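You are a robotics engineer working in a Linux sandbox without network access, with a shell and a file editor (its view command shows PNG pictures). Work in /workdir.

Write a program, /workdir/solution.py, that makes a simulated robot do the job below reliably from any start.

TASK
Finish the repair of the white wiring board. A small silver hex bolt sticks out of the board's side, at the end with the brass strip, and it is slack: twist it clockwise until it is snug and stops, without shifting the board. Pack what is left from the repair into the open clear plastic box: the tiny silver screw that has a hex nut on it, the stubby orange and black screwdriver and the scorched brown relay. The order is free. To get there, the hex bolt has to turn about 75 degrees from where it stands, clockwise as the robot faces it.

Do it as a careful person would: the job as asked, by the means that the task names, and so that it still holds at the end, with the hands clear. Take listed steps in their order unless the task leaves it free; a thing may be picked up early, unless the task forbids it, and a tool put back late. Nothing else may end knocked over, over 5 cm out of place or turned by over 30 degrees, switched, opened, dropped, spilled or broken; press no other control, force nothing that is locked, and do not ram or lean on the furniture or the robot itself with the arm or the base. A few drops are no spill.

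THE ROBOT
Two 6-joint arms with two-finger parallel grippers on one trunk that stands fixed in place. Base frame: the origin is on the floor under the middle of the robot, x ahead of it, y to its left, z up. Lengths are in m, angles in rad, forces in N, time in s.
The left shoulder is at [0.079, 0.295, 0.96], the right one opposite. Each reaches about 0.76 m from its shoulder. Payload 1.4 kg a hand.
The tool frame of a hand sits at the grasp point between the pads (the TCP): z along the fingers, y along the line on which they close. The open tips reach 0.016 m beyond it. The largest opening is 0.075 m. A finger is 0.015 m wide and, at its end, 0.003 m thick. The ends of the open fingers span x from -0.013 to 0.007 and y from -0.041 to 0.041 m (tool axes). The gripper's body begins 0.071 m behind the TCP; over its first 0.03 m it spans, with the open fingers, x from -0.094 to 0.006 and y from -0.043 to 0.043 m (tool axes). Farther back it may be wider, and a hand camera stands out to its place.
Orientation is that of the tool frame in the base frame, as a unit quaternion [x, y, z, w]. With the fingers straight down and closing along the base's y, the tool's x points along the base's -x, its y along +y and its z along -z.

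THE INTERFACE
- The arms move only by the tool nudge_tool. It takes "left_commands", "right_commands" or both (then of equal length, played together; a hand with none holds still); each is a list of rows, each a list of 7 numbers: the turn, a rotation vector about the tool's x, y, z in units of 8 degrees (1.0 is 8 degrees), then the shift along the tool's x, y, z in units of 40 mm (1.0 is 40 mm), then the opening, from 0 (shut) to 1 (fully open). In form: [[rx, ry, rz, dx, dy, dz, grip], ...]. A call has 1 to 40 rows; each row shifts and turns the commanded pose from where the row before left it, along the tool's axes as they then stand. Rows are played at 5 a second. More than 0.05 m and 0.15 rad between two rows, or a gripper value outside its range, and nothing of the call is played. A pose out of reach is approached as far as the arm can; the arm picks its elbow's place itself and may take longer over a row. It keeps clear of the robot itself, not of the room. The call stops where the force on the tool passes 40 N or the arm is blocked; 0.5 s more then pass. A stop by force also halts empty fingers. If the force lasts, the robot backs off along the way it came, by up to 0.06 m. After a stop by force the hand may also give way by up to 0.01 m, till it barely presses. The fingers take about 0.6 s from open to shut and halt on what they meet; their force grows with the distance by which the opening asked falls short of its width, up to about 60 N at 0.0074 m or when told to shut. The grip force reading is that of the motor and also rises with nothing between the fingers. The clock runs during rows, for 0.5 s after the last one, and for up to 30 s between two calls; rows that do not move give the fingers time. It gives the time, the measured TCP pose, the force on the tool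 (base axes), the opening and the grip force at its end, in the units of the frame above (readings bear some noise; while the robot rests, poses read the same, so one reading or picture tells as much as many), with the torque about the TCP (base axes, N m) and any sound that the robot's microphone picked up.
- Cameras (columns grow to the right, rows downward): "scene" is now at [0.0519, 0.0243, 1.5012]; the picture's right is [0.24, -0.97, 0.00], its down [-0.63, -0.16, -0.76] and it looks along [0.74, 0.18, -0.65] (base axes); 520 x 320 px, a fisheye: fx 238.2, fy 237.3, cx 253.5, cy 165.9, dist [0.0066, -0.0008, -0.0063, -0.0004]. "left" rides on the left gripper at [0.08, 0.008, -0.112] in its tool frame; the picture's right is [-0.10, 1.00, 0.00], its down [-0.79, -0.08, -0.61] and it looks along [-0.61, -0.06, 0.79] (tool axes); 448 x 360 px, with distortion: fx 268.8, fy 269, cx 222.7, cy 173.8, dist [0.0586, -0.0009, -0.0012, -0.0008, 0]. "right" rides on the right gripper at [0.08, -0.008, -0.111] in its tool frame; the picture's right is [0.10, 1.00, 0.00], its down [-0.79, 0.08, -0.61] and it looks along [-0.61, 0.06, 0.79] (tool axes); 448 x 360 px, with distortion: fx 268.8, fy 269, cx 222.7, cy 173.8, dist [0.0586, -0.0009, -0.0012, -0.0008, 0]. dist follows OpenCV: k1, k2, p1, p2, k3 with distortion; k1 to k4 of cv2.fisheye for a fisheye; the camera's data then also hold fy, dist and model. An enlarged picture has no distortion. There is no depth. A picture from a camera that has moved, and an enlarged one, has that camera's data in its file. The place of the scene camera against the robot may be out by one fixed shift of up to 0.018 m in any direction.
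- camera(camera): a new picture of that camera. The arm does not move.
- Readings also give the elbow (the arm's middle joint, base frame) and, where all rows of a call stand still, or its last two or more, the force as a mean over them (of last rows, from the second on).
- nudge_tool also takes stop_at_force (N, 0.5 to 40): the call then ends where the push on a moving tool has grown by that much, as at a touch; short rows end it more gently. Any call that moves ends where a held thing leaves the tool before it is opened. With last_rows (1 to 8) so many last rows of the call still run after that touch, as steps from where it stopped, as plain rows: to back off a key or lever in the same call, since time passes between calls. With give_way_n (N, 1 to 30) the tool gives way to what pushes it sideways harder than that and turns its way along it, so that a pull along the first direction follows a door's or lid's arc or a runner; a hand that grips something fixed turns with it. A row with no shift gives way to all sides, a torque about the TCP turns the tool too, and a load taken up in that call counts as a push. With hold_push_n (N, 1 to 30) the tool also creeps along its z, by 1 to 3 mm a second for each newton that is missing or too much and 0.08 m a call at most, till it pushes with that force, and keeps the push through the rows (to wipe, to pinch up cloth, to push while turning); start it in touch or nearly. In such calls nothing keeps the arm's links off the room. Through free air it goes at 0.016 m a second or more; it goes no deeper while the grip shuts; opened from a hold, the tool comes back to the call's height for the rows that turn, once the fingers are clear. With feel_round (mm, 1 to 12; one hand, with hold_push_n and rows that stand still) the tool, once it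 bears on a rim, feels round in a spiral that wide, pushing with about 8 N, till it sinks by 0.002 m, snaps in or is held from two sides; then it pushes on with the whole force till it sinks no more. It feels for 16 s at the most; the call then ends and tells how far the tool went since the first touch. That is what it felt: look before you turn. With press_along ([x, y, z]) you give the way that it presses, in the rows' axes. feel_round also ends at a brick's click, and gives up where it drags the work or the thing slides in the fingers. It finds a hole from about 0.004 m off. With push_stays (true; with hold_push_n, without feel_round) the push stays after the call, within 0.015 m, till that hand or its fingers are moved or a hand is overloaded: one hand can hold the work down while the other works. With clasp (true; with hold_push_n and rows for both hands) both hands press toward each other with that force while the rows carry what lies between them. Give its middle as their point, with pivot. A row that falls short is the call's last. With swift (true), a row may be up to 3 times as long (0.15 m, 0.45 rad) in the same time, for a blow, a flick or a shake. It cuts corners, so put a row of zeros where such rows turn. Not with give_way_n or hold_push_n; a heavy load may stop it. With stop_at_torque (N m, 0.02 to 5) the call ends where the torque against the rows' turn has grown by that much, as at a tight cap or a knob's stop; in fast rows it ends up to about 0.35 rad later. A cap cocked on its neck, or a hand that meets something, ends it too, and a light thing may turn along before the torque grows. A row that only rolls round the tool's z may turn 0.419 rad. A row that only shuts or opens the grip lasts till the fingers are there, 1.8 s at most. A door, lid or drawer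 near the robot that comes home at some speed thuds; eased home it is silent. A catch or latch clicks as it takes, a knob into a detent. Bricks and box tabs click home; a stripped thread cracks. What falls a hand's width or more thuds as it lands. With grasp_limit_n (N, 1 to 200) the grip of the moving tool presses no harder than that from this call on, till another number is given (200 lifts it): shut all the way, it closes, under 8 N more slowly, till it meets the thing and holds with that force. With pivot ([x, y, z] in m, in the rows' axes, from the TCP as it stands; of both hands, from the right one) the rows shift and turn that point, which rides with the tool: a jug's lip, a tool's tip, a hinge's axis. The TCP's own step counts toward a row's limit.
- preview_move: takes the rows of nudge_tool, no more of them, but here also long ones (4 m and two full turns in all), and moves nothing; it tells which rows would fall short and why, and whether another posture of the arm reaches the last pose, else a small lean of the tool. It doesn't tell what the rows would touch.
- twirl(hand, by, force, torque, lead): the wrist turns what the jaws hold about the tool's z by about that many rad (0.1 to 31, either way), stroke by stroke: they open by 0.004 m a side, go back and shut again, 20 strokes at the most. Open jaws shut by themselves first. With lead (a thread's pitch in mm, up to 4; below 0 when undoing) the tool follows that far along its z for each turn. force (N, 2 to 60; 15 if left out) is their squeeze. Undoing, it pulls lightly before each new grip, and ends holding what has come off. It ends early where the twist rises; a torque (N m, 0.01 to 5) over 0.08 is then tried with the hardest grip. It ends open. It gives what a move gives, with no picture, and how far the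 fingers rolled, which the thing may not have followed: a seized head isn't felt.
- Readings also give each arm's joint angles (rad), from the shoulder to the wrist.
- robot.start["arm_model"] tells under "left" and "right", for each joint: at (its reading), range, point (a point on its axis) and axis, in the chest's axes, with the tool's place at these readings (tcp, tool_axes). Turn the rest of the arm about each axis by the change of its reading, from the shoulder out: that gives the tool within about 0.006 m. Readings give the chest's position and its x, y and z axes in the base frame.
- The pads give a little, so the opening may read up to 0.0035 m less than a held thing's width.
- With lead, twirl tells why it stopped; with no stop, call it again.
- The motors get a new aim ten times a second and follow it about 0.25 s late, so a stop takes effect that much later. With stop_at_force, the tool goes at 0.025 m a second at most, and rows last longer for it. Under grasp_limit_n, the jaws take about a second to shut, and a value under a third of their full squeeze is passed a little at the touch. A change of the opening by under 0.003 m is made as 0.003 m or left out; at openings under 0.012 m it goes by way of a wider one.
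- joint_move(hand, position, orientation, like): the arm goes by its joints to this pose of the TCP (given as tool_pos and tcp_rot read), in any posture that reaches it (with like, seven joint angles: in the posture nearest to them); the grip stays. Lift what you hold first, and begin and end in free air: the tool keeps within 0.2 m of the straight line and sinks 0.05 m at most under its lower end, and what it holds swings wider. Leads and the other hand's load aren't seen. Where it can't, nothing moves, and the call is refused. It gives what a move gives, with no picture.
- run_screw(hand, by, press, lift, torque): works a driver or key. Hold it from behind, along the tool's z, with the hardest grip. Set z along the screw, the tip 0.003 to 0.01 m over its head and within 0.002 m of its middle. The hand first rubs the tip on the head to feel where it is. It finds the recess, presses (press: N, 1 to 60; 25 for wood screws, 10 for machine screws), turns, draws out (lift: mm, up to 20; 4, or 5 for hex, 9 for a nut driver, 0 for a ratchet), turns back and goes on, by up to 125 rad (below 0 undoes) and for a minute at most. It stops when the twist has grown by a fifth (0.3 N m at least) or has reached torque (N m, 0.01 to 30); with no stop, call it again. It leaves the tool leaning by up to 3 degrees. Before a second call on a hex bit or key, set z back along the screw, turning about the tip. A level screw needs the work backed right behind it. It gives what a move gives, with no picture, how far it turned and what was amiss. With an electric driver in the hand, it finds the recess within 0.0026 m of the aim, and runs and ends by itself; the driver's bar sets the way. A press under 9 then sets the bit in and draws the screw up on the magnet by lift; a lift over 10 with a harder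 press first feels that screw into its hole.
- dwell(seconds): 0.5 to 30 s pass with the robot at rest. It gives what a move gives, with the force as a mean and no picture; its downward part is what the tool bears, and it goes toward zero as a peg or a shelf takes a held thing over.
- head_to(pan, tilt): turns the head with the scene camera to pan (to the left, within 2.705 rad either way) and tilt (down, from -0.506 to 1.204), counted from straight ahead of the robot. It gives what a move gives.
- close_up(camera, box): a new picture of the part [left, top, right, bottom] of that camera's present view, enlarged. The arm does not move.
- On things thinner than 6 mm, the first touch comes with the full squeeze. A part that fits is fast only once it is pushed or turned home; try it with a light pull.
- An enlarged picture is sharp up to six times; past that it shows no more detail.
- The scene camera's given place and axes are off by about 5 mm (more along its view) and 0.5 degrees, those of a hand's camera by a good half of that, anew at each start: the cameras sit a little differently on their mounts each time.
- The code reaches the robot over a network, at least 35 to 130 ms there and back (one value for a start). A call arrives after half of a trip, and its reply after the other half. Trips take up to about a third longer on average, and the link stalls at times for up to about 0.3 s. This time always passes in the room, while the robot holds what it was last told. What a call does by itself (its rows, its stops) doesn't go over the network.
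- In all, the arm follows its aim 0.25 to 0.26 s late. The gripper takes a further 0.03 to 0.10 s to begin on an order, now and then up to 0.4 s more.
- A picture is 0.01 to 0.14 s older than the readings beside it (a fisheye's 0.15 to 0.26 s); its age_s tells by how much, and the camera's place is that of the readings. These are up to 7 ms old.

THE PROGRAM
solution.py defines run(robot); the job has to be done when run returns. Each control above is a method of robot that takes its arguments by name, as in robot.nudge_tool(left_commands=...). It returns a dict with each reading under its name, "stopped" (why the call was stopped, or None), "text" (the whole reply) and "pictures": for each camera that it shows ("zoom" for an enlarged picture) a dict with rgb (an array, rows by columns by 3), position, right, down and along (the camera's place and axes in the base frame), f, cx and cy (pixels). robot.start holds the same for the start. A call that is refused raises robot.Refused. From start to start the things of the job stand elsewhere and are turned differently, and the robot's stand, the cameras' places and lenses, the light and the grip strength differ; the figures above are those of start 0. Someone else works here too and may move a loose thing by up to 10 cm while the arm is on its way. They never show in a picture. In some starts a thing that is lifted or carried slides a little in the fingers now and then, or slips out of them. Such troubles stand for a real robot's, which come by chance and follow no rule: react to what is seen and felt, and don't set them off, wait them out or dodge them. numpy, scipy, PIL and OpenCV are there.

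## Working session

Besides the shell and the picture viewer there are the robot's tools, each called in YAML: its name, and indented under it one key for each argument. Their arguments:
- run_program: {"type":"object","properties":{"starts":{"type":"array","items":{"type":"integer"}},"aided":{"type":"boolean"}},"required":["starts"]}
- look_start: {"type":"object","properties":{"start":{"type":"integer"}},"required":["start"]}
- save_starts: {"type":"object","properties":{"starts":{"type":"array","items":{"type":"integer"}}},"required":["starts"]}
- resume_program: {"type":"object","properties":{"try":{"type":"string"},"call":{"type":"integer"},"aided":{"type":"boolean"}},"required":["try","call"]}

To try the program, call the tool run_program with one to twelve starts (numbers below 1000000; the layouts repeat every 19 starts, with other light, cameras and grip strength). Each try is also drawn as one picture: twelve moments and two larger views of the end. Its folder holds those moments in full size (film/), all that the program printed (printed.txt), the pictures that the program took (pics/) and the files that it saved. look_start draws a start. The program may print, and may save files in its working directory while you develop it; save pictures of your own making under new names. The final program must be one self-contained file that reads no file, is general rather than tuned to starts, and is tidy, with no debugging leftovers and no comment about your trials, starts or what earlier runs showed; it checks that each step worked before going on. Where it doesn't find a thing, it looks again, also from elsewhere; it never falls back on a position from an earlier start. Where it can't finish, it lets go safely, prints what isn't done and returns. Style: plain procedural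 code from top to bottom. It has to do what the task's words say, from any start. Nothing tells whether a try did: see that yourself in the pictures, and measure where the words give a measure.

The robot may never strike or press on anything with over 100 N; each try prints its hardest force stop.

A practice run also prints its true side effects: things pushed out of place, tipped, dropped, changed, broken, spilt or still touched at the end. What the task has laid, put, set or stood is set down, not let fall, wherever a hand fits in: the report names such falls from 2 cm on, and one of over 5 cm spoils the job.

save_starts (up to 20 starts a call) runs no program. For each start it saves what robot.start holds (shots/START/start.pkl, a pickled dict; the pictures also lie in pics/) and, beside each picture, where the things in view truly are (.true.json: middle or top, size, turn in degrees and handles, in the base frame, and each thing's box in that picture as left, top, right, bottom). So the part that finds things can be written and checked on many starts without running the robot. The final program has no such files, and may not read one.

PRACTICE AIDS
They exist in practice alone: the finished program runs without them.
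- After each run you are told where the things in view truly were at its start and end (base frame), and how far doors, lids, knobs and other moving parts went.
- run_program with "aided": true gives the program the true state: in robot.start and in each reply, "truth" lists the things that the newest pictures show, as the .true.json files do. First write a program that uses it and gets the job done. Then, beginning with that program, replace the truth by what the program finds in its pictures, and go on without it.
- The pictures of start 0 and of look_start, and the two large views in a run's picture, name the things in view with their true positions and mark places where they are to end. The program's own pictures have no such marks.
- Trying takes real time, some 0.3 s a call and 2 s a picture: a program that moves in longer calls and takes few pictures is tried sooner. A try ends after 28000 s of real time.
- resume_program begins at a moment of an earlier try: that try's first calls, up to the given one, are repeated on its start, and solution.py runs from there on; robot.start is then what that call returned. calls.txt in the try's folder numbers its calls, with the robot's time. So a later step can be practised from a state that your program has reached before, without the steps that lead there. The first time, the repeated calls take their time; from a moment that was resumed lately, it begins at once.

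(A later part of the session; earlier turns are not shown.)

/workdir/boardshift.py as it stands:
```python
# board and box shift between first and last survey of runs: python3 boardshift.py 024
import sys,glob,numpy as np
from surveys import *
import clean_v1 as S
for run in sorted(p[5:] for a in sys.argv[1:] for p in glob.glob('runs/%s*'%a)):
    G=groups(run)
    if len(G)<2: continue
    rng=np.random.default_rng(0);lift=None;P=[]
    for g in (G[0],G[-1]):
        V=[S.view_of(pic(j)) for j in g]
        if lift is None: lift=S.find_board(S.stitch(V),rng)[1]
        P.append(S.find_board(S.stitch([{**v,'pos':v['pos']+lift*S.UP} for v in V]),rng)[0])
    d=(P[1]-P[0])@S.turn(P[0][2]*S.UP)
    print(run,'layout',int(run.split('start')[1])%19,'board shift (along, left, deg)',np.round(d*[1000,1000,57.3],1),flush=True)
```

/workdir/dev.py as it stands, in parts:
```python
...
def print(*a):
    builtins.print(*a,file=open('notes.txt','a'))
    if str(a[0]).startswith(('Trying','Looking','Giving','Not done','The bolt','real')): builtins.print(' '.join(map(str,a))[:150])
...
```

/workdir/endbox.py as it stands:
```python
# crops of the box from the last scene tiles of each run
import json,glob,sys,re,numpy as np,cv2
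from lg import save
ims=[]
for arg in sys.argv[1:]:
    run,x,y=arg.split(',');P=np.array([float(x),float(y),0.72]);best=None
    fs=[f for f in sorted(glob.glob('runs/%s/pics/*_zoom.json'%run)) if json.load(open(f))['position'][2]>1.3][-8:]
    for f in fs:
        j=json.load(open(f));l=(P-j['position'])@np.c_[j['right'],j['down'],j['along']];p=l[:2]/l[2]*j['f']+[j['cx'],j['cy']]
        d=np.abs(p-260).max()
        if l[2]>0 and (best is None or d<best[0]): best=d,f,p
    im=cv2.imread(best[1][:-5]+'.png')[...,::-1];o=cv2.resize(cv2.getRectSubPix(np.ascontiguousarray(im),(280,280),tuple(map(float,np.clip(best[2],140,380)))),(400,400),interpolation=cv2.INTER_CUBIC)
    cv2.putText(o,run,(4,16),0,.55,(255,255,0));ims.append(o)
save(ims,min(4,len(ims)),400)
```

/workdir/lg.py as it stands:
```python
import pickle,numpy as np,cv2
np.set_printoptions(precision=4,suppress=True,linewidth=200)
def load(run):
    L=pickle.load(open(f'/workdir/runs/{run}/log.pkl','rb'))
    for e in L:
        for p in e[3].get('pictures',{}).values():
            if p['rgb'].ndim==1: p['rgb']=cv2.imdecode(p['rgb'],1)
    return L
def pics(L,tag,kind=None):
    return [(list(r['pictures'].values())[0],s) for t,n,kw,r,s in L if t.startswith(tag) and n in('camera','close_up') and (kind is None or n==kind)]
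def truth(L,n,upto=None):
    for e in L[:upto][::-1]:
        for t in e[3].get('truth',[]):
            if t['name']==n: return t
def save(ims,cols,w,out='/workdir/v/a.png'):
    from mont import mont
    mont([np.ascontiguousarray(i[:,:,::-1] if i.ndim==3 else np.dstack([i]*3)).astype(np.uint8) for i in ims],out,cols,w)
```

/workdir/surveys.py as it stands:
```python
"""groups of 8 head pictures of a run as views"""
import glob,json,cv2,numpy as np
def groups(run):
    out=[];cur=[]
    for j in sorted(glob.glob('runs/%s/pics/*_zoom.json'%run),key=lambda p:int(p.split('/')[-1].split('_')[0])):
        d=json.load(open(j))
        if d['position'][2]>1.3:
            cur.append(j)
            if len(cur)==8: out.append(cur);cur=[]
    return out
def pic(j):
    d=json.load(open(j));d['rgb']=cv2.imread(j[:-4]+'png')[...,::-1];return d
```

run_program:
  starts: [570007,570028,570049,570069,570090,570110,570132,570135]

```text
start 570007: the program ran to its end; ended at 438 s after 233 calls; force stops 0; side effects: none; picture: runs/032_start570007/film.png
truly, at the start (base frame, m): hex bolt middle [0.334, 0.091, 0.714], turned to 75.0 degrees (shut 0.0, open 1800.0); lidded parts box middle [0.369, 0.403, 0.735], turned -32.0 degrees; stubby screwdriver middle [0.279, 0.541, 0.721], turned -123.0 degrees; scorched relay middle [0.366, 0.571, 0.716], turned 113.0 degrees; plug-in relay middle [0.416, 0.097, 0.767], turned -136.0 degrees; plug-in relay middle [0.433, 0.113, 0.767], turned -136.0 degrees; ninth front relay base middle [0.416, 0.097, 0.739], slid to 0.0 (shut 0.0, open 0.0); yellow wire length middle [0.457, 0.04, 0.757], turned to 0.0 degrees (shut 0.0, open 110.0); yellow wire length middle [0.442, 0.064, 0.744], turned to -0.0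 degrees (shut 0.0, open 110.0); plug-in relay middle [0.449, 0.13, 0.767], turned -136.0 degrees; eighth front relay base middle [0.432, 0.113, 0.739], slid to 0.0 (shut 0.0, open 0.0); yellow wire length middle [0.487, 0.023, 0.767], turned to 0.0 degrees (shut 0.0, open 110.0); black wire length middle [0.473, 0.056, 0.753], turned to -0.0 degrees (shut 0.0, open 110.0); black wire length middle [0.459, 0.081, 0.744], turned to -0.1 degrees (shut 0.0, open 110.0); black wire length middle [0.456, 0.062, 0.734], turned to 0.0 degrees (shut 0.0, open 110.0); half-connected wire middle [0.493, 0.294, 0.731], turned -136.0 degrees
truly, at the end (base frame, m): lidded parts box middle [0.368, 0.403, 0.735], turned -32.0 degrees; stubby screwdriver middle [0.391, 0.402, 0.725], turned 126.0 degrees; scorched relay middle [0.337, 0.414, 0.72], turned 168.0 degrees; lid middle [0.007, 0.605, 0.723], turned 134.0 degrees; tester dial middle [0.183, 0.783, 0.757], turned to 0.0 degrees (shut 0.0, open 80.0); plug-in relay middle [0.112, 0.848, 0.718], turned 94.0 degrees; tester relay base middle [0.244, 0.77, 0.76], slid to 0.0 (shut 0.0, open 0.0); plug-in relay middle [0.138, 0.876, 0.718], turned 94.0 degrees; nine volt battery middle [0.234, 0.831, 0.773], turned 134.0 degrees; spares tray middle [0.105, 0.911, 0.717], turned 134.0 degrees; relay tester middle [0.252, 0.761, 0.726], turned 134.0 degrees
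truly, parts that move: hex bolt turns from 0 (shut) to 1800 (open) degrees: 75 at the start, -0 to 75 on the way, -0 at the end; ninth front relay base slides from 0 (shut) to 0 (open) mm: 0 at the start, 0 to 0 on the way, 0 at the end; yellow wire length turns from 0 (shut) to 110 (open) degrees: 0 at the start, 0 to 0 on the way, 0 at the end; yellow wire length turns from 0 (shut) to 110 (open) degrees: -0 at the start, -1.2 to -0 on the way, -1.2 at the end; eighth front relay base slides from 0 (shut) to 0 (open) mm: 0 at the start, 0 to 0 on the way, 0 at the end; yellow wire length turns from 0 (shut) to 110 (open) degrees: 0 at the start, 0 to 0 on the way, 0 at the end; black wire length turns from 0 (shut) to 110 (open) degrees: -0 at the start, -0.1 to -0 on the way, -0.1 at the end; black wire length turns from 0 (shut) to 110 (open) degrees: -0.1 at the start, -0.3 to -0.1 on the way, -0.3 at the end
The bolt is snug and the three things are in the box.

start 570028: the program ran to its end; ended at 452 s after 231 calls; force stops 0; side effects: none; picture: runs/032_start570028/film.png
truly, at the start (base frame, m): hex bolt middle [0.341, 0.035, 0.714], turned to 75.0 degrees (shut 0.0, open 1800.0); lidded parts box middle [0.418, 0.264, 0.735], turned -144.0 degrees; stubby screwdriver middle [0.399, 0.379, 0.721], turned 46.0 degrees; scorched relay middle [0.419, 0.51, 0.716], turned 108.0 degrees; plug-in relay middle [0.423, 0.033, 0.767], turned -141.0 degrees; plug-in relay middle [0.441, 0.048, 0.767], turned -141.0 degrees; ninth front relay base middle [0.423, 0.033, 0.739], slid to 0.0 (shut 0.0, open 0.0); plug-in relay middle [0.459, 0.062, 0.767], turned -141.0 degrees; yellow wire length middle [0.458, -0.028, 0.757], turned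 to 0.0 degrees (shut 0.0, open 110.0); yellow wire length middle [0.446, -0.002, 0.744], turned to -0.0 degrees (shut 0.0, open 110.0); eighth front relay base middle [0.441, 0.048, 0.739], slid to 0.0 (shut 0.0, open 0.0); black wire length middle [0.464, 0.012, 0.744], turned to -0.1 degrees (shut 0.0, open 110.0); black wire length middle [0.476, -0.013, 0.753], turned to -0.0 degrees (shut 0.0, open 110.0); yellow wire length middle [0.486, -0.047, 0.767], turned to 0.0 degrees (shut 0.0, open 110.0); black wire length middle [0.471, 0.018, 0.744], turned to -0.0 degrees (shut 0.0, open 110.0); black wire length middle [0.46, -0.005, 0.734], turned to 0.0 degrees (shut 0.0, open 110.0)
truly, at the end (base frame, m): lidded parts box middle [0.417, 0.264, 0.735], turned -144.0 degrees; stubby screwdriver middle [0.408, 0.256, 0.725], turned 34.0 degrees; scorched relay middle [0.422, 0.279, 0.728], turned -67.0 degrees; lid middle [0.064, 0.577, 0.723], turned 129.0 degrees; cross-head screwdriver middle [0.044, 0.808, 0.719], turned 129.0 degrees; tester dial middle [0.257, 0.738, 0.757], turned to 0.0 degrees (shut 0.0, open 80.0); plug-in relay middle [0.192, 0.81, 0.718], turned 88.0 degrees
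truly, parts that move: hex bolt turns from 0 (shut) to 1800 (open) degrees: 75 at the start, -0 to 75 on the way, -0 at the end; ninth front relay base slides from 0 (shut) to 0 (open) mm: 0 at the start, 0 to 0 on the way, 0 at the end; yellow wire length turns from 0 (shut) to 110 (open) degrees: 0 at the start, 0 to 0 on the way, 0 at the end; yellow wire length turns from 0 (shut) to 110 (open) degrees: -0 at the start, -1.3 to -0 on the way, -1.3 at the end; eighth front relay base slides from 0 (shut) to 0 (open) mm: 0 at the start, 0 to 0 on the way, 0 at the end; black wire length turns from 0 (shut) to 110 (open) degrees: -0.1 at the start, -0.3 to -0.1 on the way, -0.3 at the end; black wire length turns from 0 (shut) to 110 (open) degrees: -0 at the start, -0.1 to -0 on the way, -0.1 at the end; yellow wire length turns from 0 (shut) to 110 (open) degrees: 0 at the start, 0 to 0 on the way, 0 at the end
The bolt is snug and the three things are in the box.

start 570049: the program ran to its end; ended at 464 s after 237 calls; force stops 0; side effects: none; picture: runs/032_start570049/film.png
truly, at the start (base frame, m): hex bolt middle [0.589, -0.327, 0.714], turned to 75.0 degrees (shut 0.0, open 1800.0); spare screw with nut middle [0.423, 0.064, 0.712], turned 154.0 degrees; lidded parts box middle [0.533, -0.001, 0.735], turned 75.0 degrees; stubby screwdriver middle [0.482, 0.141, 0.721], turned 54.0 degrees; scorched relay middle [0.596, 0.154, 0.716], turned 116.0 degrees; lid middle [0.235, 0.168, 0.723], turned 137.0 degrees; left brass pad middle [0.471, 0.292, 0.749], slid to 0.0 (shut 0.0, open 0.0); tester dial middle [0.402, 0.356, 0.757], turned to 0.0 degrees (shut 0.0, open 80.0); tester relay base middle [0.463, 0.346, 0.76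], slid to 0.0 (shut 0.0, open 0.0); test button middle [0.5, 0.32, 0.752], slid to -0.0 (shut 0.0, open 0.003); cross-head screwdriver middle [0.181, 0.394, 0.719], turned 137.0 degrees; relay tester middle [0.472, 0.338, 0.726], turned 137.0 degrees; nine volt battery middle [0.451, 0.406, 0.773], turned 137.0 degrees; battery holder middle [0.451, 0.406, 0.753], slid to 0.0 (shut 0.0, open 0.0); plug-in relay middle [0.328, 0.417, 0.718], turned 97.0 degrees; plug-in relay middle [0.352, 0.446, 0.718], turned 97.0 degrees
truly, at the end (base frame, m): hex bolt middle [0.589, -0.327, 0.714], turned to -0.0 degrees (shut 0.0, open 1800.0); spare screw with nut middle [0.549, 0.014, 0.716], turned 119.0 degrees; lidded parts box middle [0.533, 0.0, 0.735], turned 76.0 degrees; stubby screwdriver middle [0.524, -0.017, 0.725], turned 108.0 degrees; scorched relay middle [0.537, 0.038, 0.72], turned 50.0 degrees; top drawer middle [-0.136, 0.681, 0.729], slid to 0.0 (shut 0.0, open 0.304); scrap tray middle [0.204, 0.57, 0.719], turned 137.0 degrees; nine volt battery middle [0.256, 0.497, 0.715], turned 141.0 degrees
truly, parts that move: hex bolt turns from 0 (shut) to 1800 (open) degrees: 75 at the start, -0 to 75 on the way, -0 at the end; left brass pad slides from 0 (shut) to 0 (open) mm: 0 at the start, 0 to 0 on the way, 0 at the end; tester dial turns from 0 (shut) to 80 (open) degrees: 0 at the start, 0 to 0 on the way, 0 at the end; tester relay base slides from 0 (shut) to 0 (open) mm: 0 at the start, 0 to 0 on the way, 0 at the end; test button slides from 0 (shut) to 3 (open) mm: -0 at the start, -0 to -0 on the way, -0 at the end; battery holder slides from 0 (shut) to 0 (open) mm: 0 at the start, 0 to 0 on the way, 0 at the end; top drawer slides from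 0 (shut) to 304 (open) mm: 0 at the start, 0 to 0 on the way, 0 at the end; ninth front relay base slides from 0 (shut) to 0 (open) mm: 0 at the start, 0 to 0 on the way, 0 at the end
The bolt is snug and the three things are in the box.

start 570069: the program ran to its end; ended at 571 s after 289 calls; force stops 0; side effects: none; picture: runs/032_start570069/film.png
truly, at the start (base frame, m): hex bolt middle [0.318, -0.166, 0.714], turned to 75.0 degrees (shut 0.0, open 1800.0); spare screw with nut middle [0.44, 0.239, 0.712], turned 149.0 degrees; lidded parts box middle [0.536, 0.018, 0.735], turned -93.0 degrees; stubby screwdriver middle [0.533, 0.21, 0.721], turned -102.0 degrees; scorched relay middle [0.645, 0.188, 0.716], turned 74.0 degrees; plug-in relay middle [0.385, -0.213, 0.767], turned -175.0 degrees; plug-in relay middle [0.409, -0.21, 0.767], turned -175.0 degrees; plug-in relay middle [0.432, -0.208, 0.767], turned -175.0 degrees; ninth front relay base middle [0.385, -0.212, 0.739], slid to 0.0 (shut 0.0, open 0.0); eighth front relay base middle [0.409, -0.21, 0.739], slid to 0.0 (shut 0.0, open 0.0); seventh front relay base middle [0.432, -0.208, 0.739], slid to 0.0 (shut 0.0, open 0.0); yellow wire length middle [0.385, -0.254, 0.744], turned to -0.0 degrees (shut 0.0, open 110.0); sixth front relay base middle [0.458, -0.205, 0.738], slid to -0.0 (shut 0.0, open 0.0); black wire length middle [0.408, -0.252, 0.744], turned to -0.1 degrees (shut 0.0, open 110.0); black wire length middle [0.417, -0.251, 0.744], turned to -0.0 degrees (shut 0.0, open 110.0); yellow wire length middle [0.381, -0.282, 0.757], turned to 0.0 degrees (shut 0.0, open 110.0)
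truly, at the end (base frame, m): spare screw with nut middle [0.529, 0.023, 0.716], turned 20.0 degrees; lidded parts box middle [0.536, 0.019, 0.735], turned -93.0 degrees; stubby screwdriver middle [0.545, -0.006, 0.727], turned 66.0 degrees; scorched relay middle [0.536, 0.05, 0.72], turned 123.0 degrees
truly, parts that move: hex bolt turns from 0 (shut) to 1800 (open) degrees: 75 at the start, -0 to 75 on the way, -0 at the end; ninth front relay base slides from 0 (shut) to 0 (open) mm: 0 at the start, 0 to 0 on the way, 0 at the end; eighth front relay base slides from 0 (shut) to 0 (open) mm: 0 at the start, 0 to 0 on the way, 0 at the end; seventh front relay base slides from 0 (shut) to 0 (open) mm: 0 at the start, 0 to 0 on the way, 0 at the end; yellow wire length turns from 0 (shut) to 110 (open) degrees: -0 at the start, -1.4 to -0 on the way, -1.4 at the end; sixth front relay base slides from 0 (shut) to 0 (open) mm: -0 at the start, -0 to -0 on the way, -0 at the end; black wire length turns from 0 (shut) to 110 (open) degrees: -0.1 at the start, -0.3 to -0.1 on the way, -0.3 at the end; black wire length turns from 0 (shut) to 110 (open) degrees: -0 at the start, -0.1 to -0 on the way, -0.1 at the end
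Trying again, as the screwdriver does not show where it was
Trying again, as no clear way for the right hand
The bolt is snug and the three things are in the box.

start 570090: the program ran to its end; ended at 442 s after 221 calls; force stops 0; side effects: none; picture: runs/032_start570090/film.png
truly, at the start (base frame, m): hex bolt middle [0.328, 0.18, 0.714], turned to 75.0 degrees (shut 0.0, open 1800.0); lidded parts box middle [0.325, 0.43, 0.735], turned 133.0 degrees; scorched relay middle [0.298, 0.66, 0.716], turned 121.0 degrees; plug-in relay middle [0.409, 0.196, 0.767], turned -128.0 degrees; plug-in relay middle [0.423, 0.214, 0.767], turned -128.0 degrees; plug-in relay middle [0.437, 0.233, 0.767], turned -128.0 degrees; yellow wire length middle [0.456, 0.145, 0.757], turned to 0.0 degrees (shut 0.0, open 110.0); plug-in relay middle [0.489, 0.298, 0.767], turned -128.0 degrees; ninth front relay base middle [0.409, 0.196, 0.739], slid to 0.0 (shut 0.0, open 0.0); yellow wire length middle [0.488, 0.132, 0.767], turned to 0.0 degrees (shut 0.0, open 110.0); eighth front relay base middle [0.423, 0.215, 0.739], slid to 0.0 (shut 0.0, open 0.0); seventh front relay base middle [0.437, 0.233, 0.739], slid to 0.0 (shut 0.0, open 0.0); sixth front relay base middle [0.454, 0.254, 0.738], slid to -0.0 (shut 0.0, open 0.0); plug-in relay middle [0.503, 0.316, 0.767], turned -128.0 degrees; black wire length middle [0.471, 0.163, 0.753], turned to -0.0 degrees (shut 0.0, open 110.0); blue wire length middle [0.438, 0.357, 0.725], turned to 0.0 degrees (shut 0.0, open 110.0)
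truly, at the end (base frame, m): hex bolt middle [0.328, 0.18, 0.714], turned to 0.0 degrees (shut 0.0, open 1800.0); lidded parts box middle [0.326, 0.428, 0.735], turned 133.0 degrees; stubby screwdriver middle [0.313, 0.44, 0.725], turned -46.0 degrees; scorched relay middle [0.344, 0.403, 0.724], turned 116.0 degrees; lid middle [-0.063, 0.647, 0.723], turned 142.0 degrees; cross-head screwdriver middle [-0.133, 0.868, 0.719], turned 142.0 degrees; tester dial middle [0.089, 0.846, 0.757], turned to 0.0 degrees (shut 0.0, open 80.0); tester relay base middle [0.151, 0.841, 0.76], slid to 0.0 (shut 0.0, open 0.0); relay tester middle [0.161, 0.834, 0.726], turned 142.0 degrees; nine volt battery middle [0.134, 0.9, 0.773], turned 142.0 degrees; battery holder middle [0.134, 0.9, 0.753], slid to 0.0 (shut 0.0, open 0.0)
truly, parts that move: hex bolt turns from 0 (shut) to 1800 (open) degrees: 75 at the start, -0 to 75 on the way, 0 at the end; yellow wire length turns from 0 (shut) to 110 (open) degrees: 0 at the start, 0 to 0 on the way, 0 at the end; ninth front relay base slides from 0 (shut) to 0 (open) mm: 0 at the start, 0 to 0 on the way, 0 at the end; yellow wire length turns from 0 (shut) to 110 (open) degrees: 0 at the start, 0 to 0.1 on the way, 0.1 at the end; eighth front relay base slides from 0 (shut) to 0 (open) mm: 0 at the start, 0 to 0 on the way, 0 at the end; seventh front relay base slides from 0 (shut) to 0 (open) mm: 0 at the start, 0 to 0 on the way, 0 at the end; sixth front relay base slides from 0 (shut) to 0 (open) mm: -0 at the start, -0 to -0 on the way, -0 at the end; black wire length turns from 0 (shut) to 110 (open) degrees: -0 at the start, -0 to -0 on the way, 0 at the end
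The bolt is snug and the three things are in the box.

start 570110: the program ran to its end; ended at 484 s after 249 calls; force stops 0; side effects: none; picture: runs/032_start570110/film.png
truly, at the start (base frame, m): hex bolt middle [0.327, 0.113, 0.714], turned to 75.0 degrees (shut 0.0, open 1800.0); lidded parts box middle [0.345, 0.427, 0.735], turned -124.0 degrees; stubby screwdriver middle [0.205, 0.566, 0.721], turned -65.0 degrees; scorched relay middle [0.315, 0.595, 0.716], turned 119.0 degrees; plug-in relay middle [0.408, 0.127, 0.767], turned -130.0 degrees; plug-in relay middle [0.423, 0.145, 0.767], turned -130.0 degrees; ninth front relay base middle [0.408, 0.127, 0.739], slid to 0.0 (shut 0.0, open 0.0); half-connected wire middle [0.467, 0.33, 0.731], turned -130.0 degrees; yellow wire length middle [0.476, 0.319, 0.742], turned to 0.0 degrees (shut 0.0, open 110.0); half-connected wire middle [0.455, 0.309, 0.732], turned -130.0 degrees; yellow wire length middle [0.479, 0.326, 0.74], turned to 0.0 degrees (shut 0.0, open 110.0); yellow wire length middle [0.454, 0.074, 0.757], turned to 0.0 degrees (shut 0.0, open 110.0); half-connected wire middle [0.46, 0.321, 0.729], turned -130.0 degrees; half-connected wire middle [0.473, 0.344, 0.725], turned -130.0 degrees; yellow wire length middle [0.437, 0.097, 0.744], turned to -0.0 degrees (shut 0.0, open 110.0); plug-in relay middle [0.438, 0.162, 0.767], turned -130.0 degrees
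truly, at the end (base frame, m): lidded parts box middle [0.337, 0.43, 0.735], turned -128.0 degrees; stubby screwdriver middle [0.346, 0.445, 0.725], turned -146.0 degrees; scorched relay middle [0.304, 0.406, 0.725], turned 68.0 degrees; lid middle [-0.046, 0.595, 0.723], turned 140.0 degrees; cross-head screwdriver middle [-0.108, 0.818, 0.719], turned 140.0 degrees; tester dial middle [0.114, 0.789, 0.757], turned to 0.0 degrees (shut 0.0, open 80.0); tester relay base middle [0.175, 0.781, 0.76], slid to 0.0 (shut 0.0, open 0.0); nine volt battery middle [0.161, 0.841, 0.773], turned 140.0 degrees; relay tester middle [0.185, 0.773, 0.726], turned 140.0 degrees; battery holder middle [0.161, 0.841, 0.753], slid to 0.0 (shut 0.0, open 0.0); spares tray middle [0.024, 0.909, 0.717], turned 140.0 degrees; plug-in relay middle [0.089, 0.905, 0.718], turned 99.0 degrees
truly, parts that move: hex bolt turns from 0 (shut) to 1800 (open) degrees: 75 at the start, -0 to 75 on the way, -0 at the end; ninth front relay base slides from 0 (shut) to 0 (open) mm: 0 at the start, 0 to 0 on the way, 0 at the end; yellow wire length turns from 0 (shut) to 110 (open) degrees: 0 at the start, 0 to 0 on the way, 0 at the end; yellow wire length turns from 0 (shut) to 110 (open) degrees: 0 at the start, 0 to 0 on the way, 0 at the end; yellow wire length turns from 0 (shut) to 110 (open) degrees: 0 at the start, 0 to 0 on the way, 0 at the end; yellow wire length turns from 0 (shut) to 110 (open) degrees: -0 at the start, -1.3 to -0 on the way, -1.3 at the end; eighth front relay base slides from 0 (shut) to 0 (open) mm: 0 at the start, 0 to 0 on the way, 0 at the end; black wire length turns from 0 (shut) to 110 (open) degrees: -0.1 at the start, -0.3 to -0.1 on the way, -0.3 at the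 end
The bolt is snug and the three things are in the box.

start 570132: the program ran to its end; ended at 563 s after 282 calls; force stops 0; side effects: none; picture: runs/032_start570132/film.png
truly, at the start (base frame, m): spare screw with nut middle [0.403, 0.16, 0.712], turned -69.0 degrees; lidded parts box middle [0.552, 0.1, 0.735], turned -137.0 degrees; stubby screwdriver middle [0.463, 0.282, 0.721], turned 124.0 degrees; scorched relay middle [0.603, 0.266, 0.716], turned 114.0 degrees; lid middle [0.243, 0.296, 0.723], turned 135.0 degrees; left brass pad middle [0.484, 0.41, 0.749], slid to 0.0 (shut 0.0, open 0.0); tester dial middle [0.418, 0.476, 0.757], turned to 0.0 degrees (shut 0.0, open 80.0); tester relay base middle [0.479, 0.463, 0.76], slid to 0.0 (shut 0.0, open 0.0); test button middle [0.515, 0.436, 0.752], slid to -0.0 (shut 0.0, open 0.003); relay tester middle [0.487, 0.455, 0.726], turned 135.0 degrees; nine volt battery middle [0.469, 0.524, 0.773], turned 135.0 degrees; battery holder middle [0.469, 0.524, 0.753], slid to 0.0 (shut 0.0, open 0.0); cross-head screwdriver middle [0.199, 0.524, 0.719], turned 135.0 degrees; plug-in relay middle [0.347, 0.541, 0.718], turned 94.0 degrees; plug-in relay middle [0.372, 0.569, 0.718], turned 95.0 degrees; plug-in relay middle [0.403, 0.594, 0.718], turned 95.0 degrees
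truly, at the end (base frame, m): hex bolt middle [0.575, -0.214, 0.714], turned to 0.0 degrees (shut 0.0, open 1800.0); spare screw with nut middle [0.563, 0.115, 0.713], turned -136.0 degrees; lidded parts box middle [0.551, 0.1, 0.735], turned -138.0 degrees; stubby screwdriver middle [0.572, 0.1, 0.725], turned -121.0 degrees; scorched relay middle [0.534, 0.081, 0.72], turned 172.0 degrees; top drawer middle [-0.105, 0.824, 0.729], slid to 0.0 (shut 0.0, open 0.304); cross-head screwdriver middle [0.199, 0.524, 0.719], turned 135.0 degrees; scrap tray middle [0.229, 0.699, 0.719], turned 135.0 degrees; nine volt battery middle [0.278, 0.623, 0.715], turned 139.0 degrees
truly, parts that move: left brass pad slides from 0 (shut) to 0 (open) mm: 0 at the start, 0 to 0 on the way, 0 at the end; tester dial turns from 0 (shut) to 80 (open) degrees: 0 at the start, 0 to 0 on the way, 0 at the end; tester relay base slides from 0 (shut) to 0 (open) mm: 0 at the start, 0 to 0 on the way, 0 at the end; test button slides from 0 (shut) to 3 (open) mm: -0 at the start, -0 to -0 on the way, -0 at the end; battery holder slides from 0 (shut) to 0 (open) mm: 0 at the start, 0 to 0 on the way, 0 at the end; top drawer slides from 0 (shut) to 304 (open) mm: 0 at the start, 0 to 0 on the way, 0 at the end; yellow wire length turns from 0 (shut) to 110 (open) degrees: 0 at the start, 0 to 0 on the way, 0 at the end; yellow wire length turns from 0 (shut) to 110 (open) degrees: -0 at the start, -1.4 to -0 on the way, -1.4 at the end
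Trying again, as the hand does not get down to the floor of the box
The bolt is snug and the three things are in the box.

start 570135: the program ran to its end; ended at 497 s after 259 calls; force stops 0; side effects: none; picture: runs/032_start570135/film.png
truly, at the start (base frame, m): hex bolt middle [0.326, -0.23, 0.714], turned to 75.0 degrees (shut 0.0, open 1800.0); spare screw with nut middle [0.531, 0.093, 0.712], turned -87.0 degrees; lidded parts box middle [0.579, -0.11, 0.735], turned 167.0 degrees; stubby screwdriver middle [0.607, 0.041, 0.721], turned -141.0 degrees; scorched relay middle [0.711, 0.06, 0.716], turned 64.0 degrees; plug-in relay middle [0.385, -0.288, 0.767], turned 175.0 degrees; plug-in relay middle [0.408, -0.29, 0.767], turned 175.0 degrees; plug-in relay middle [0.431, -0.292, 0.767], turned 175.0 degrees; ninth front relay base middle [0.385, -0.287, 0.739], slid to 0.0 (shut 0.0, open 0.0); eighth front relay base middle [0.408, -0.289, 0.739], slid to 0.0 (shut 0.0, open 0.0); seventh front relay base middle [0.431, -0.291, 0.739], slid to 0.0 (shut 0.0, open 0.0); yellow wire length middle [0.377, -0.329, 0.744], turned to -0.0 degrees (shut 0.0, open 110.0); black wire length middle [0.4, -0.331, 0.744], turned to -0.1 degrees (shut 0.0, open 110.0); yellow wire length middle [0.368, -0.356, 0.757], turned to 0.0 degrees (shut 0.0, open 110.0); black wire length middle [0.409, -0.331, 0.744], turned to -0.0 degrees (shut 0.0, open 110.0); sixth front relay base middle [0.457, -0.294, 0.738], slid to -0.0 (shut 0.0, open 0.0)
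truly, at the end (base frame, m): hex bolt middle [0.327, -0.23, 0.714], turned to -0.0 degrees (shut 0.0, open 1800.0); spare screw with nut middle [0.512, -0.098, 0.713], turned 151.0 degrees; lidded parts box middle [0.575, -0.109, 0.735], turned 166.0 degrees; stubby screwdriver middle [0.589, -0.124, 0.725], turned -176.0 degrees; scorched relay middle [0.548, -0.098, 0.72], turned 127.0 degrees
truly, parts that move: hex bolt turns from 0 (shut) to 1800 (open) degrees: 75 at the start, -0 to 75 on the way, -0 at the end; ninth front relay base slides from 0 (shut) to 0 (open) mm: 0 at the start, 0 to 0 on the way, 0 at the end; eighth front relay base slides from 0 (shut) to 0 (open) mm: 0 at the start, 0 to 0 on the way, 0 at the end; seventh front relay base slides from 0 (shut) to 0 (open) mm: 0 at the start, 0 to 0 on the way, 0 at the end; yellow wire length turns from 0 (shut) to 110 (open) degrees: -0 at the start, -1.2 to -0 on the way, -1.2 at the end; black wire length turns from 0 (shut) to 110 (open) degrees: -0.1 at the start, -0.3 to -0.1 on the way, -0.3 at the end; yellow wire length turns from 0 (shut) to 110 (open) degrees: 0 at the start, 0 to 0 on the way, 0 at the end; black wire length turns from 0 (shut) to 110 (open) degrees: -0 at the start, -0.1 to -0 on the way, -0.1 at the end
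Trying again, as the hand does not get down to the floor of the box
The bolt is snug and the three things are in the box.
```

```bash
cd /workdir; python3 boardshift.py 032; python3 endbox.py 032_start570007,0.368,0.403 032_start570028,0.417,0.264 032_start570090,0.326,0.428 032_start570110,0.337,0.43; cmp solution.py runs/032_start570007/solution.py && echo identical
```

```text
032_start570007 layout 7 board shift (along, left, deg) [ 0.  0. -0.]
032_start570028 layout 9 board shift (along, left, deg) [ 0.   0.3 -0. ]
032_start570049 layout 11 board shift (along, left, deg) [ 0.1 -0.3  0. ]
032_start570069 layout 12 board shift (along, left, deg) [-0.3 -0.3  0.1]
032_start570090 layout 14 board shift (along, left, deg) [ 0.2  0.2 -0.1]
032_start570110 layout 15 board shift (along, left, deg) [-0.7 -0.1  0.1]
032_start570132 layout 18 board shift (along, left, deg) [-0.   0.7 -0.1]
032_start570135 layout 2 board shift (along, left, deg) [-0.3 -0.4  0.1]
identical
```

View /workdir/v/a.png

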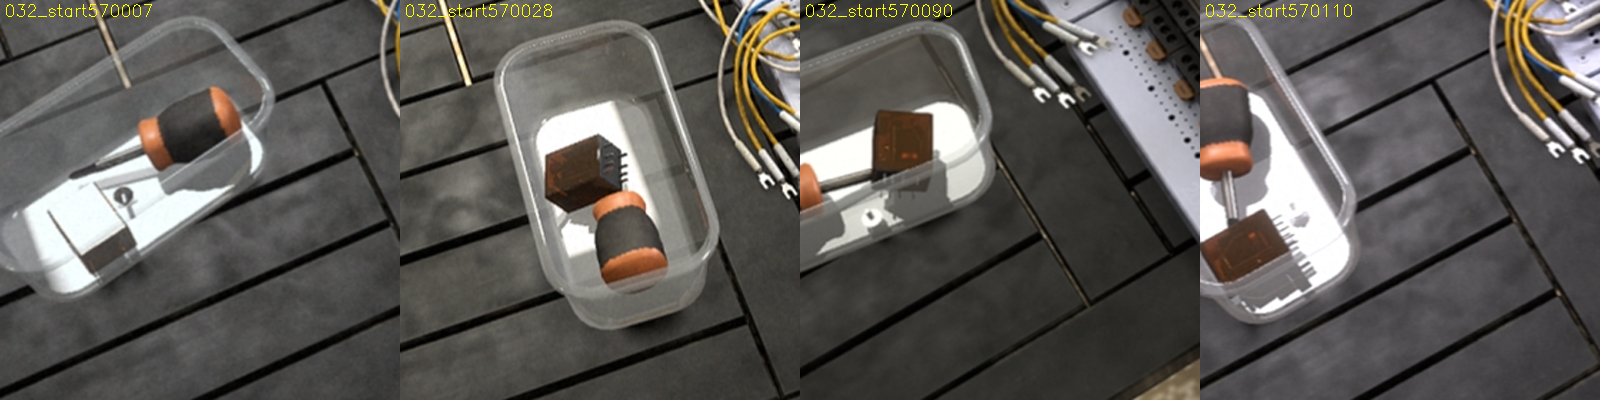

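```bash
cd /workdir && cat > t61.py <<'E'
import json,glob,sys,numpy as np,cv2
from lg import save
run=sys.argv[1]
fs=sorted(glob.glob('runs/%s/pics/*_zoom.json'%run))
hand=[f for f in fs if json.load(open(f))['position'][2]<1.3 and json.load(open(f))['position'][1]>0.12]
ims=[]
for f in hand[-8:]:
    im=np.ascontiguousarray(cv2.imread(f[:-5]+'.png')[...,::-1]);cv2.putText(im,f.split('/')[-1],(4,16),0,.55,(255,255,0));ims.append(im)
save(ims,4,400)
E
python3 t61.py 032_start570028
```

```text
(no output)
```

View /workdir/v/a.png

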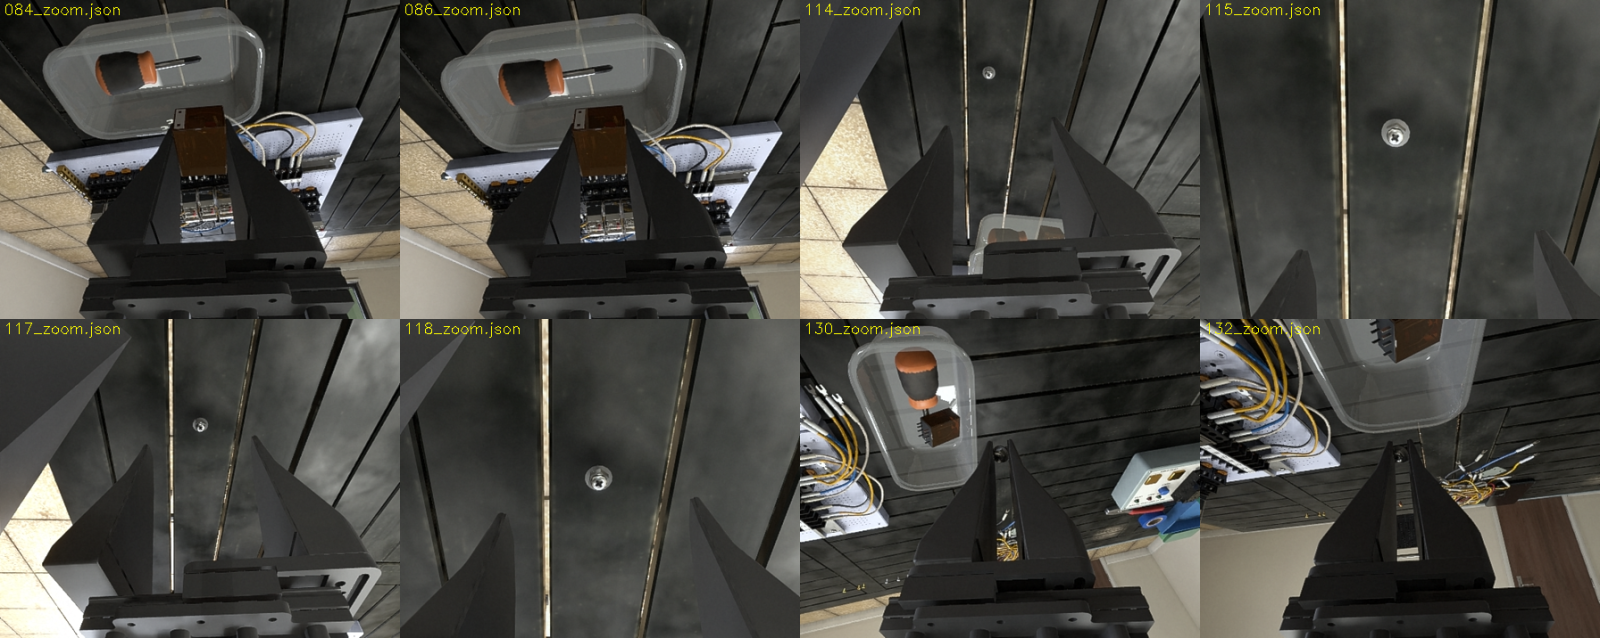

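View /workdir/runs/032_start570028/film.png

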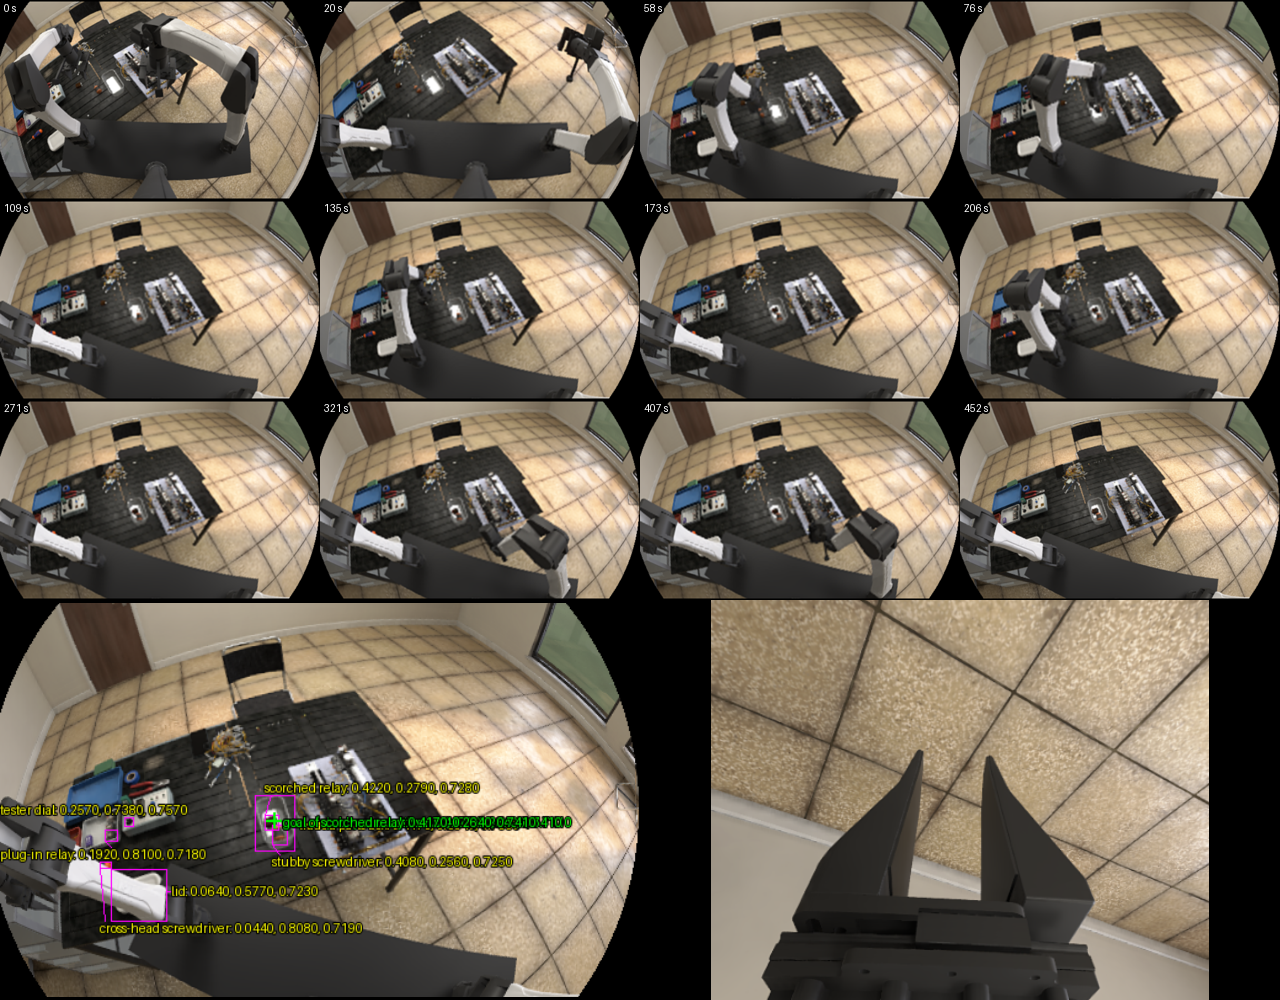

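```bash
cd /workdir && sed -n 128,150p runs/032_start570028/calls.txt | cut -c1-200; cmp solution.py cand.py && echo "cand is the backup"
```

```text
128 262.4 s close_up
129 262.6 s close_up
130 262.7 s close_up
131 262.8 s close_up
132 263.0 s close_up
133 263.1 s close_up
134 270.7 s nudge_tool
135 279.4 s nudge_tool
136 283.5 s nudge_tool
137 284.5 s nudge_tool
138 288.1 s nudge_tool
139 288.2 s close_up
140 288.7 s close_up
141 289.3 s close_up
142 291.0 s nudge_tool
143 292.9 s nudge_tool
144 293.0 s close_up
145 294.8 s nudge_tool
146 296.1 s nudge_tool
147 297.5 s nudge_tool
148 297.6 s close_up
149 300.4 s nudge_tool
150 300.6 s close_up
cand is the backup
```

```bash
cd /workdir; cat > solution.py <<'E'
def run(robot):
    robot.joint_move(hand="left", position=[0.50, 0.32, 0.90], orientation=[0.0, 1.0, 0.0, 0.0])
    r = robot.camera(camera="left")
    print([t for t in str(r.get("truth")).split("{") if "screw with" in t])
E
```

```text
(no output)
```

resume_program:
  try: "032_start570028"
  call: 133
  aided: true

```text
start 570028: the program ran to its end; ended at 265 s after 2 calls; force stops 0; side effects: none; picture: runs/033_start570028/film.png
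truly, at the start (base frame, m): hex bolt middle [0.341, 0.035, 0.714], turned to 75.0 degrees (shut 0.0, open 1800.0); lidded parts box middle [0.418, 0.264, 0.735], turned -144.0 degrees; stubby screwdriver middle [0.399, 0.379, 0.721], turned 46.0 degrees; scorched relay middle [0.419, 0.51, 0.716], turned 108.0 degrees; plug-in relay middle [0.423, 0.033, 0.767], turned -141.0 degrees; plug-in relay middle [0.441, 0.048, 0.767], turned -141.0 degrees; ninth front relay base middle [0.423, 0.033, 0.739], slid to 0.0 (shut 0.0, open 0.0); plug-in relay middle [0.459, 0.062, 0.767], turned -141.0 degrees; yellow wire length middle [0.458, -0.028, 0.757], turned to 0.0 degrees (shut 0.0, open 110.0); yellow wire length middle [0.446, -0.002, 0.744], turned to -0.0 degrees (shut 0.0, open 110.0); eighth front relay base middle [0.441, 0.048, 0.739], slid to 0.0 (shut 0.0, open 0.0); black wire length middle [0.464, 0.012, 0.744], turned to -0.1 degrees (shut 0.0, open 110.0); black wire length middle [0.476, -0.013, 0.753], turned to -0.0 degrees (shut 0.0, open 110.0); yellow wire length middle [0.486, -0.047, 0.767], turned to 0.0 degrees (shut 0.0, open 110.0); black wire length middle [0.471, 0.018, 0.744], turned to -0.0 degrees (shut 0.0, open 110.0); black wire length middle [0.46, -0.005, 0.734], turned to 0.0 degrees (shut 0.0, open 110.0)
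truly, at the end (base frame, m): lidded parts box middle [0.417, 0.264, 0.735], turned -144.0 degrees; stubby screwdriver middle [0.408, 0.256, 0.725], turned 34.0 degrees; scorched relay middle [0.422, 0.279, 0.728], turned -67.0 degrees; yellow wire length middle [0.53, 0.216, 0.74], turned to 0.0 degrees (shut 0.0, open 110.0); half-connected wire middle [0.518, 0.222, 0.731], turned -141.0 degrees; yellow wire length middle [0.525, 0.209, 0.742], turned to 0.0 degrees (shut 0.0, open 110.0); half-connected wire middle [0.527, 0.234, 0.725], turned -141.0 degrees; blue wire length middle [0.548, 0.223, 0.737], turned to -0.0 degrees (shut 0.0, open 110.0); board wire middle [0.546, 0.246, 0.724], turned -141.0 degrees; white wire length middle [0.559, 0.227, 0.737], turned to -0.0 degrees (shut 0.0, open 110.0); yellow wire length middle [0.575, 0.261, 0.728], turned to 0.0 degrees (shut 0.0, open 110.0); yellow wire length middle [0.545, 0.216, 0.737], turned to -0.0 degrees (shut 0.0, open 110.0); half-connected wire middle [0.563, 0.242, 0.728], turned -141.0 degrees; white wire length middle [0.538, 0.239, 0.723], turned to 0.0 degrees (shut 0.0, open 110.0); black wire length middle [0.586, 0.246, 0.736], turned to 0.0 degrees (shut 0.0, open 110.0); half-connected wire middle [0.51, 0.214, 0.729], turned -141.0 degrees
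truly, parts that move: hex bolt turns from 0 (shut) to 1800 (open) degrees: 75 at the start, 75 to 75 on the way, 75 at the end; ninth front relay base slides from 0 (shut) to 0 (open) mm: 0 at the start, 0 to 0 on the way, 0 at the end; yellow wire length turns from 0 (shut) to 110 (open) degrees: 0 at the start, 0 to 0 on the way, 0 at the end; yellow wire length turns from 0 (shut) to 110 (open) degrees: -0 at the start, -0 to -0 on the way, -0 at the end; eighth front relay base slides from 0 (shut) to 0 (open) mm: 0 at the start, 0 to 0 on the way, 0 at the end; black wire length turns from 0 (shut) to 110 (open) degrees: -0.1 at the start, -0.1 to -0.1 on the way, -0.1 at the end; black wire length turns from 0 (shut) to 110 (open) degrees: -0 at the start, -0 to -0 on the way, -0 at the end; yellow wire length turns from 0 (shut) to 110 (open) degrees: 0 at the start, 0 to 0 on the way, 0 at the end
[]
```

```bash
cd /workdir && cp cand.py solution.py && cmp solution.py runs/032_start570135/solution.py && echo "restored, identical to the tested build"; ls runs/033_start570028/pics | tail -4; python3 - <<'E'
import cv2,glob
f=sorted(glob.glob('/workdir/runs/033_start570028/pics/*_left.png'))[-1]
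cv2.imwrite('/workdir/v/probe033.png',cv2.resize(cv2.imread(f),None,fx=2,fy=2,interpolation=cv2.INTER_CUBIC))
E
```

```text
restored, identical to the tested build
161_zoom.json
161_zoom.png
163_left.json
163_left.png
```

View /workdir/v/probe033.png

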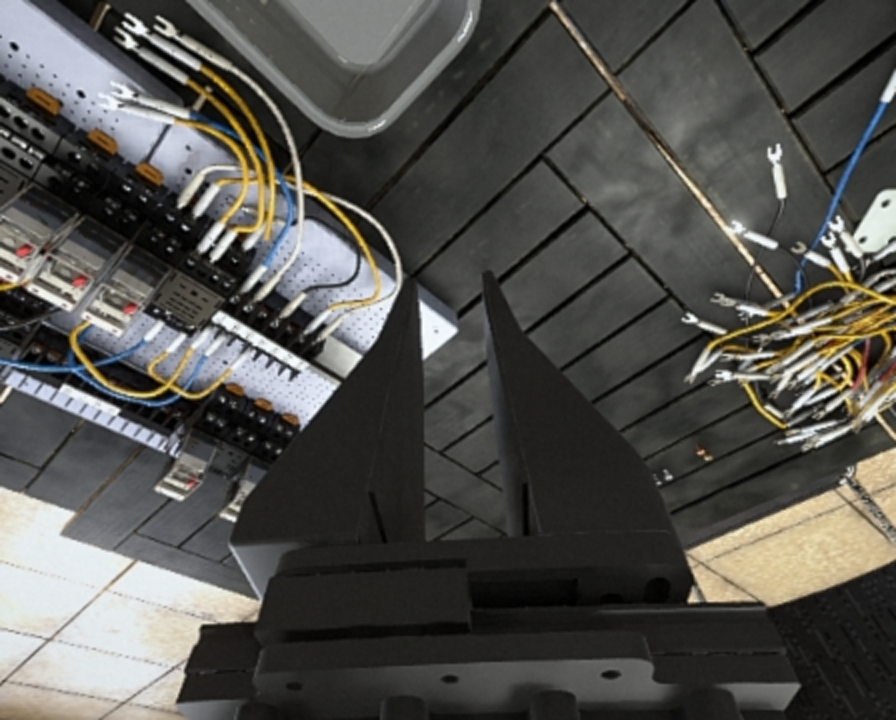

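```bash
cd /workdir; cat > solution.py <<'E'
import numpy as np
from scipy.spatial.transform import Rotation
def run(robot):
    for pos, yaw, pitch in (([0.45, 0.30, 0.90], 0.0, -0.35), ([0.45, 0.33, 0.90], -1.5, -0.2)):
        axes = Rotation.from_euler("ZXY", [yaw, 0, -pitch]).as_matrix() @ np.diag([-1.0, 1, -1])
        try:
            robot.joint_move(hand="left", position=pos, orientation=Rotation.from_matrix(axes).as_quat().tolist())
        except robot.Refused as e:
            print(e); continue
        r = robot.camera(camera="left")
        print([t[:150] for t in str(r.get("truth")).split("{") if "screw with" in t])
E
```

```text
(no output)
```

resume_program:
  try: "032_start570028"
  call: 133
  aided: true

```text
start 570028: the program ran to its end; ended at 266 s after 3 calls; force stops 0; side effects: none; picture: runs/034_start570028/film.png
truly, at the start (base frame, m): hex bolt middle [0.341, 0.035, 0.714], turned to 75.0 degrees (shut 0.0, open 1800.0); lidded parts box middle [0.418, 0.264, 0.735], turned -144.0 degrees; stubby screwdriver middle [0.399, 0.379, 0.721], turned 46.0 degrees; scorched relay middle [0.419, 0.51, 0.716], turned 108.0 degrees; plug-in relay middle [0.423, 0.033, 0.767], turned -141.0 degrees; plug-in relay middle [0.441, 0.048, 0.767], turned -141.0 degrees; ninth front relay base middle [0.423, 0.033, 0.739], slid to 0.0 (shut 0.0, open 0.0); plug-in relay middle [0.459, 0.062, 0.767], turned -141.0 degrees; yellow wire length middle [0.458, -0.028, 0.757], turned to 0.0 degrees (shut 0.0, open 110.0); yellow wire length middle [0.446, -0.002, 0.744], turned to -0.0 degrees (shut 0.0, open 110.0); eighth front relay base middle [0.441, 0.048, 0.739], slid to 0.0 (shut 0.0, open 0.0); black wire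 length middle [0.464, 0.012, 0.744], turned to -0.1 degrees (shut 0.0, open 110.0); black wire length middle [0.476, -0.013, 0.753], turned to -0.0 degrees (shut 0.0, open 110.0); yellow wire length middle [0.486, -0.047, 0.767], turned to 0.0 degrees (shut 0.0, open 110.0); black wire length middle [0.471, 0.018, 0.744], turned to -0.0 degrees (shut 0.0, open 110.0); black wire length middle [0.46, -0.005, 0.734], turned to 0.0 degrees (shut 0.0, open 110.0)
truly, at the end (base frame, m): spare screw with nut middle [0.44, 0.294, 0.713], turned 19.0 degrees; lidded parts box middle [0.417, 0.264, 0.735], turned -144.0 degrees; stubby screwdriver middle [0.408, 0.256, 0.725], turned 34.0 degrees; scorched relay middle [0.422, 0.279, 0.728], turned -67.0 degrees; half-connected wire middle [0.518, 0.222, 0.731], turned -141.0 degrees; yellow wire length middle [0.53, 0.216, 0.74], turned to 0.0 degrees (shut 0.0, open 110.0); half-connected wire middle [0.527, 0.234, 0.725], turned -141.0 degrees; board wire middle [0.546, 0.246, 0.724], turned -141.0 degrees; white wire length middle [0.538, 0.239, 0.723], turned to 0.0 degrees (shut 0.0, open 110.0); blue wire length middle [0.548, 0.223, 0.737], turned to -0.0 degrees (shut 0.0, open 110.0); yellow wire length middle [0.545, 0.216, 0.737], turned to -0.0 degrees (shut 0.0, open 110.0); white wire length middle [0.559, 0.227, 0.737], turned to -0.0 degrees (shut 0.0, open 110.0); half-connected wire middle [0.563, 0.242, 0.728], turned -141.0 degrees; yellow wire length middle [0.575, 0.261, 0.728], turned to 0.0 degrees (shut 0.0, open 110.0); board wire middle [0.559, 0.264, 0.717], turned -141.0 degrees; black wire length middle [0.586, 0.246, 0.736], turned to 0.0 degrees (shut 0.0, open 110.0)
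truly, parts that move: hex bolt turns from 0 (shut) to 1800 (open) degrees: 75 at the start, 75 to 75 on the way, 75 at the end; ninth front relay base slides from 0 (shut) to 0 (open) mm: 0 at the start, 0 to 0 on the way, 0 at the end; yellow wire length turns from 0 (shut) to 110 (open) degrees: 0 at the start, 0 to 0 on the way, 0 at the end; yellow wire length turns from 0 (shut) to 110 (open) degrees: -0 at the start, -0 to -0 on the way, -0 at the end; eighth front relay base slides from 0 (shut) to 0 (open) mm: 0 at the start, 0 to 0 on the way, 0 at the end; black wire length turns from 0 (shut) to 110 (open) degrees: -0.1 at the start, -0.1 to -0.1 on the way, -0.1 at the end; black wire length turns from 0 (shut) to 110 (open) degrees: -0 at the start, -0 to -0 on the way, -0 at the end; yellow wire length turns from 0 (shut) to 110 (open) degrees: 0 at the start, 0 to 0 on the way, 0 at the end
it found no way there; nothing moved
["'name': 'spare screw with nut', 'centre': [0.44, 0.294, 0.713], 'size': [0.01, 0.01, 0.014], 'yaw': 19.0, 'tilt': 63, 'foot_top_z': [0.703, 0.722]}, "]
```

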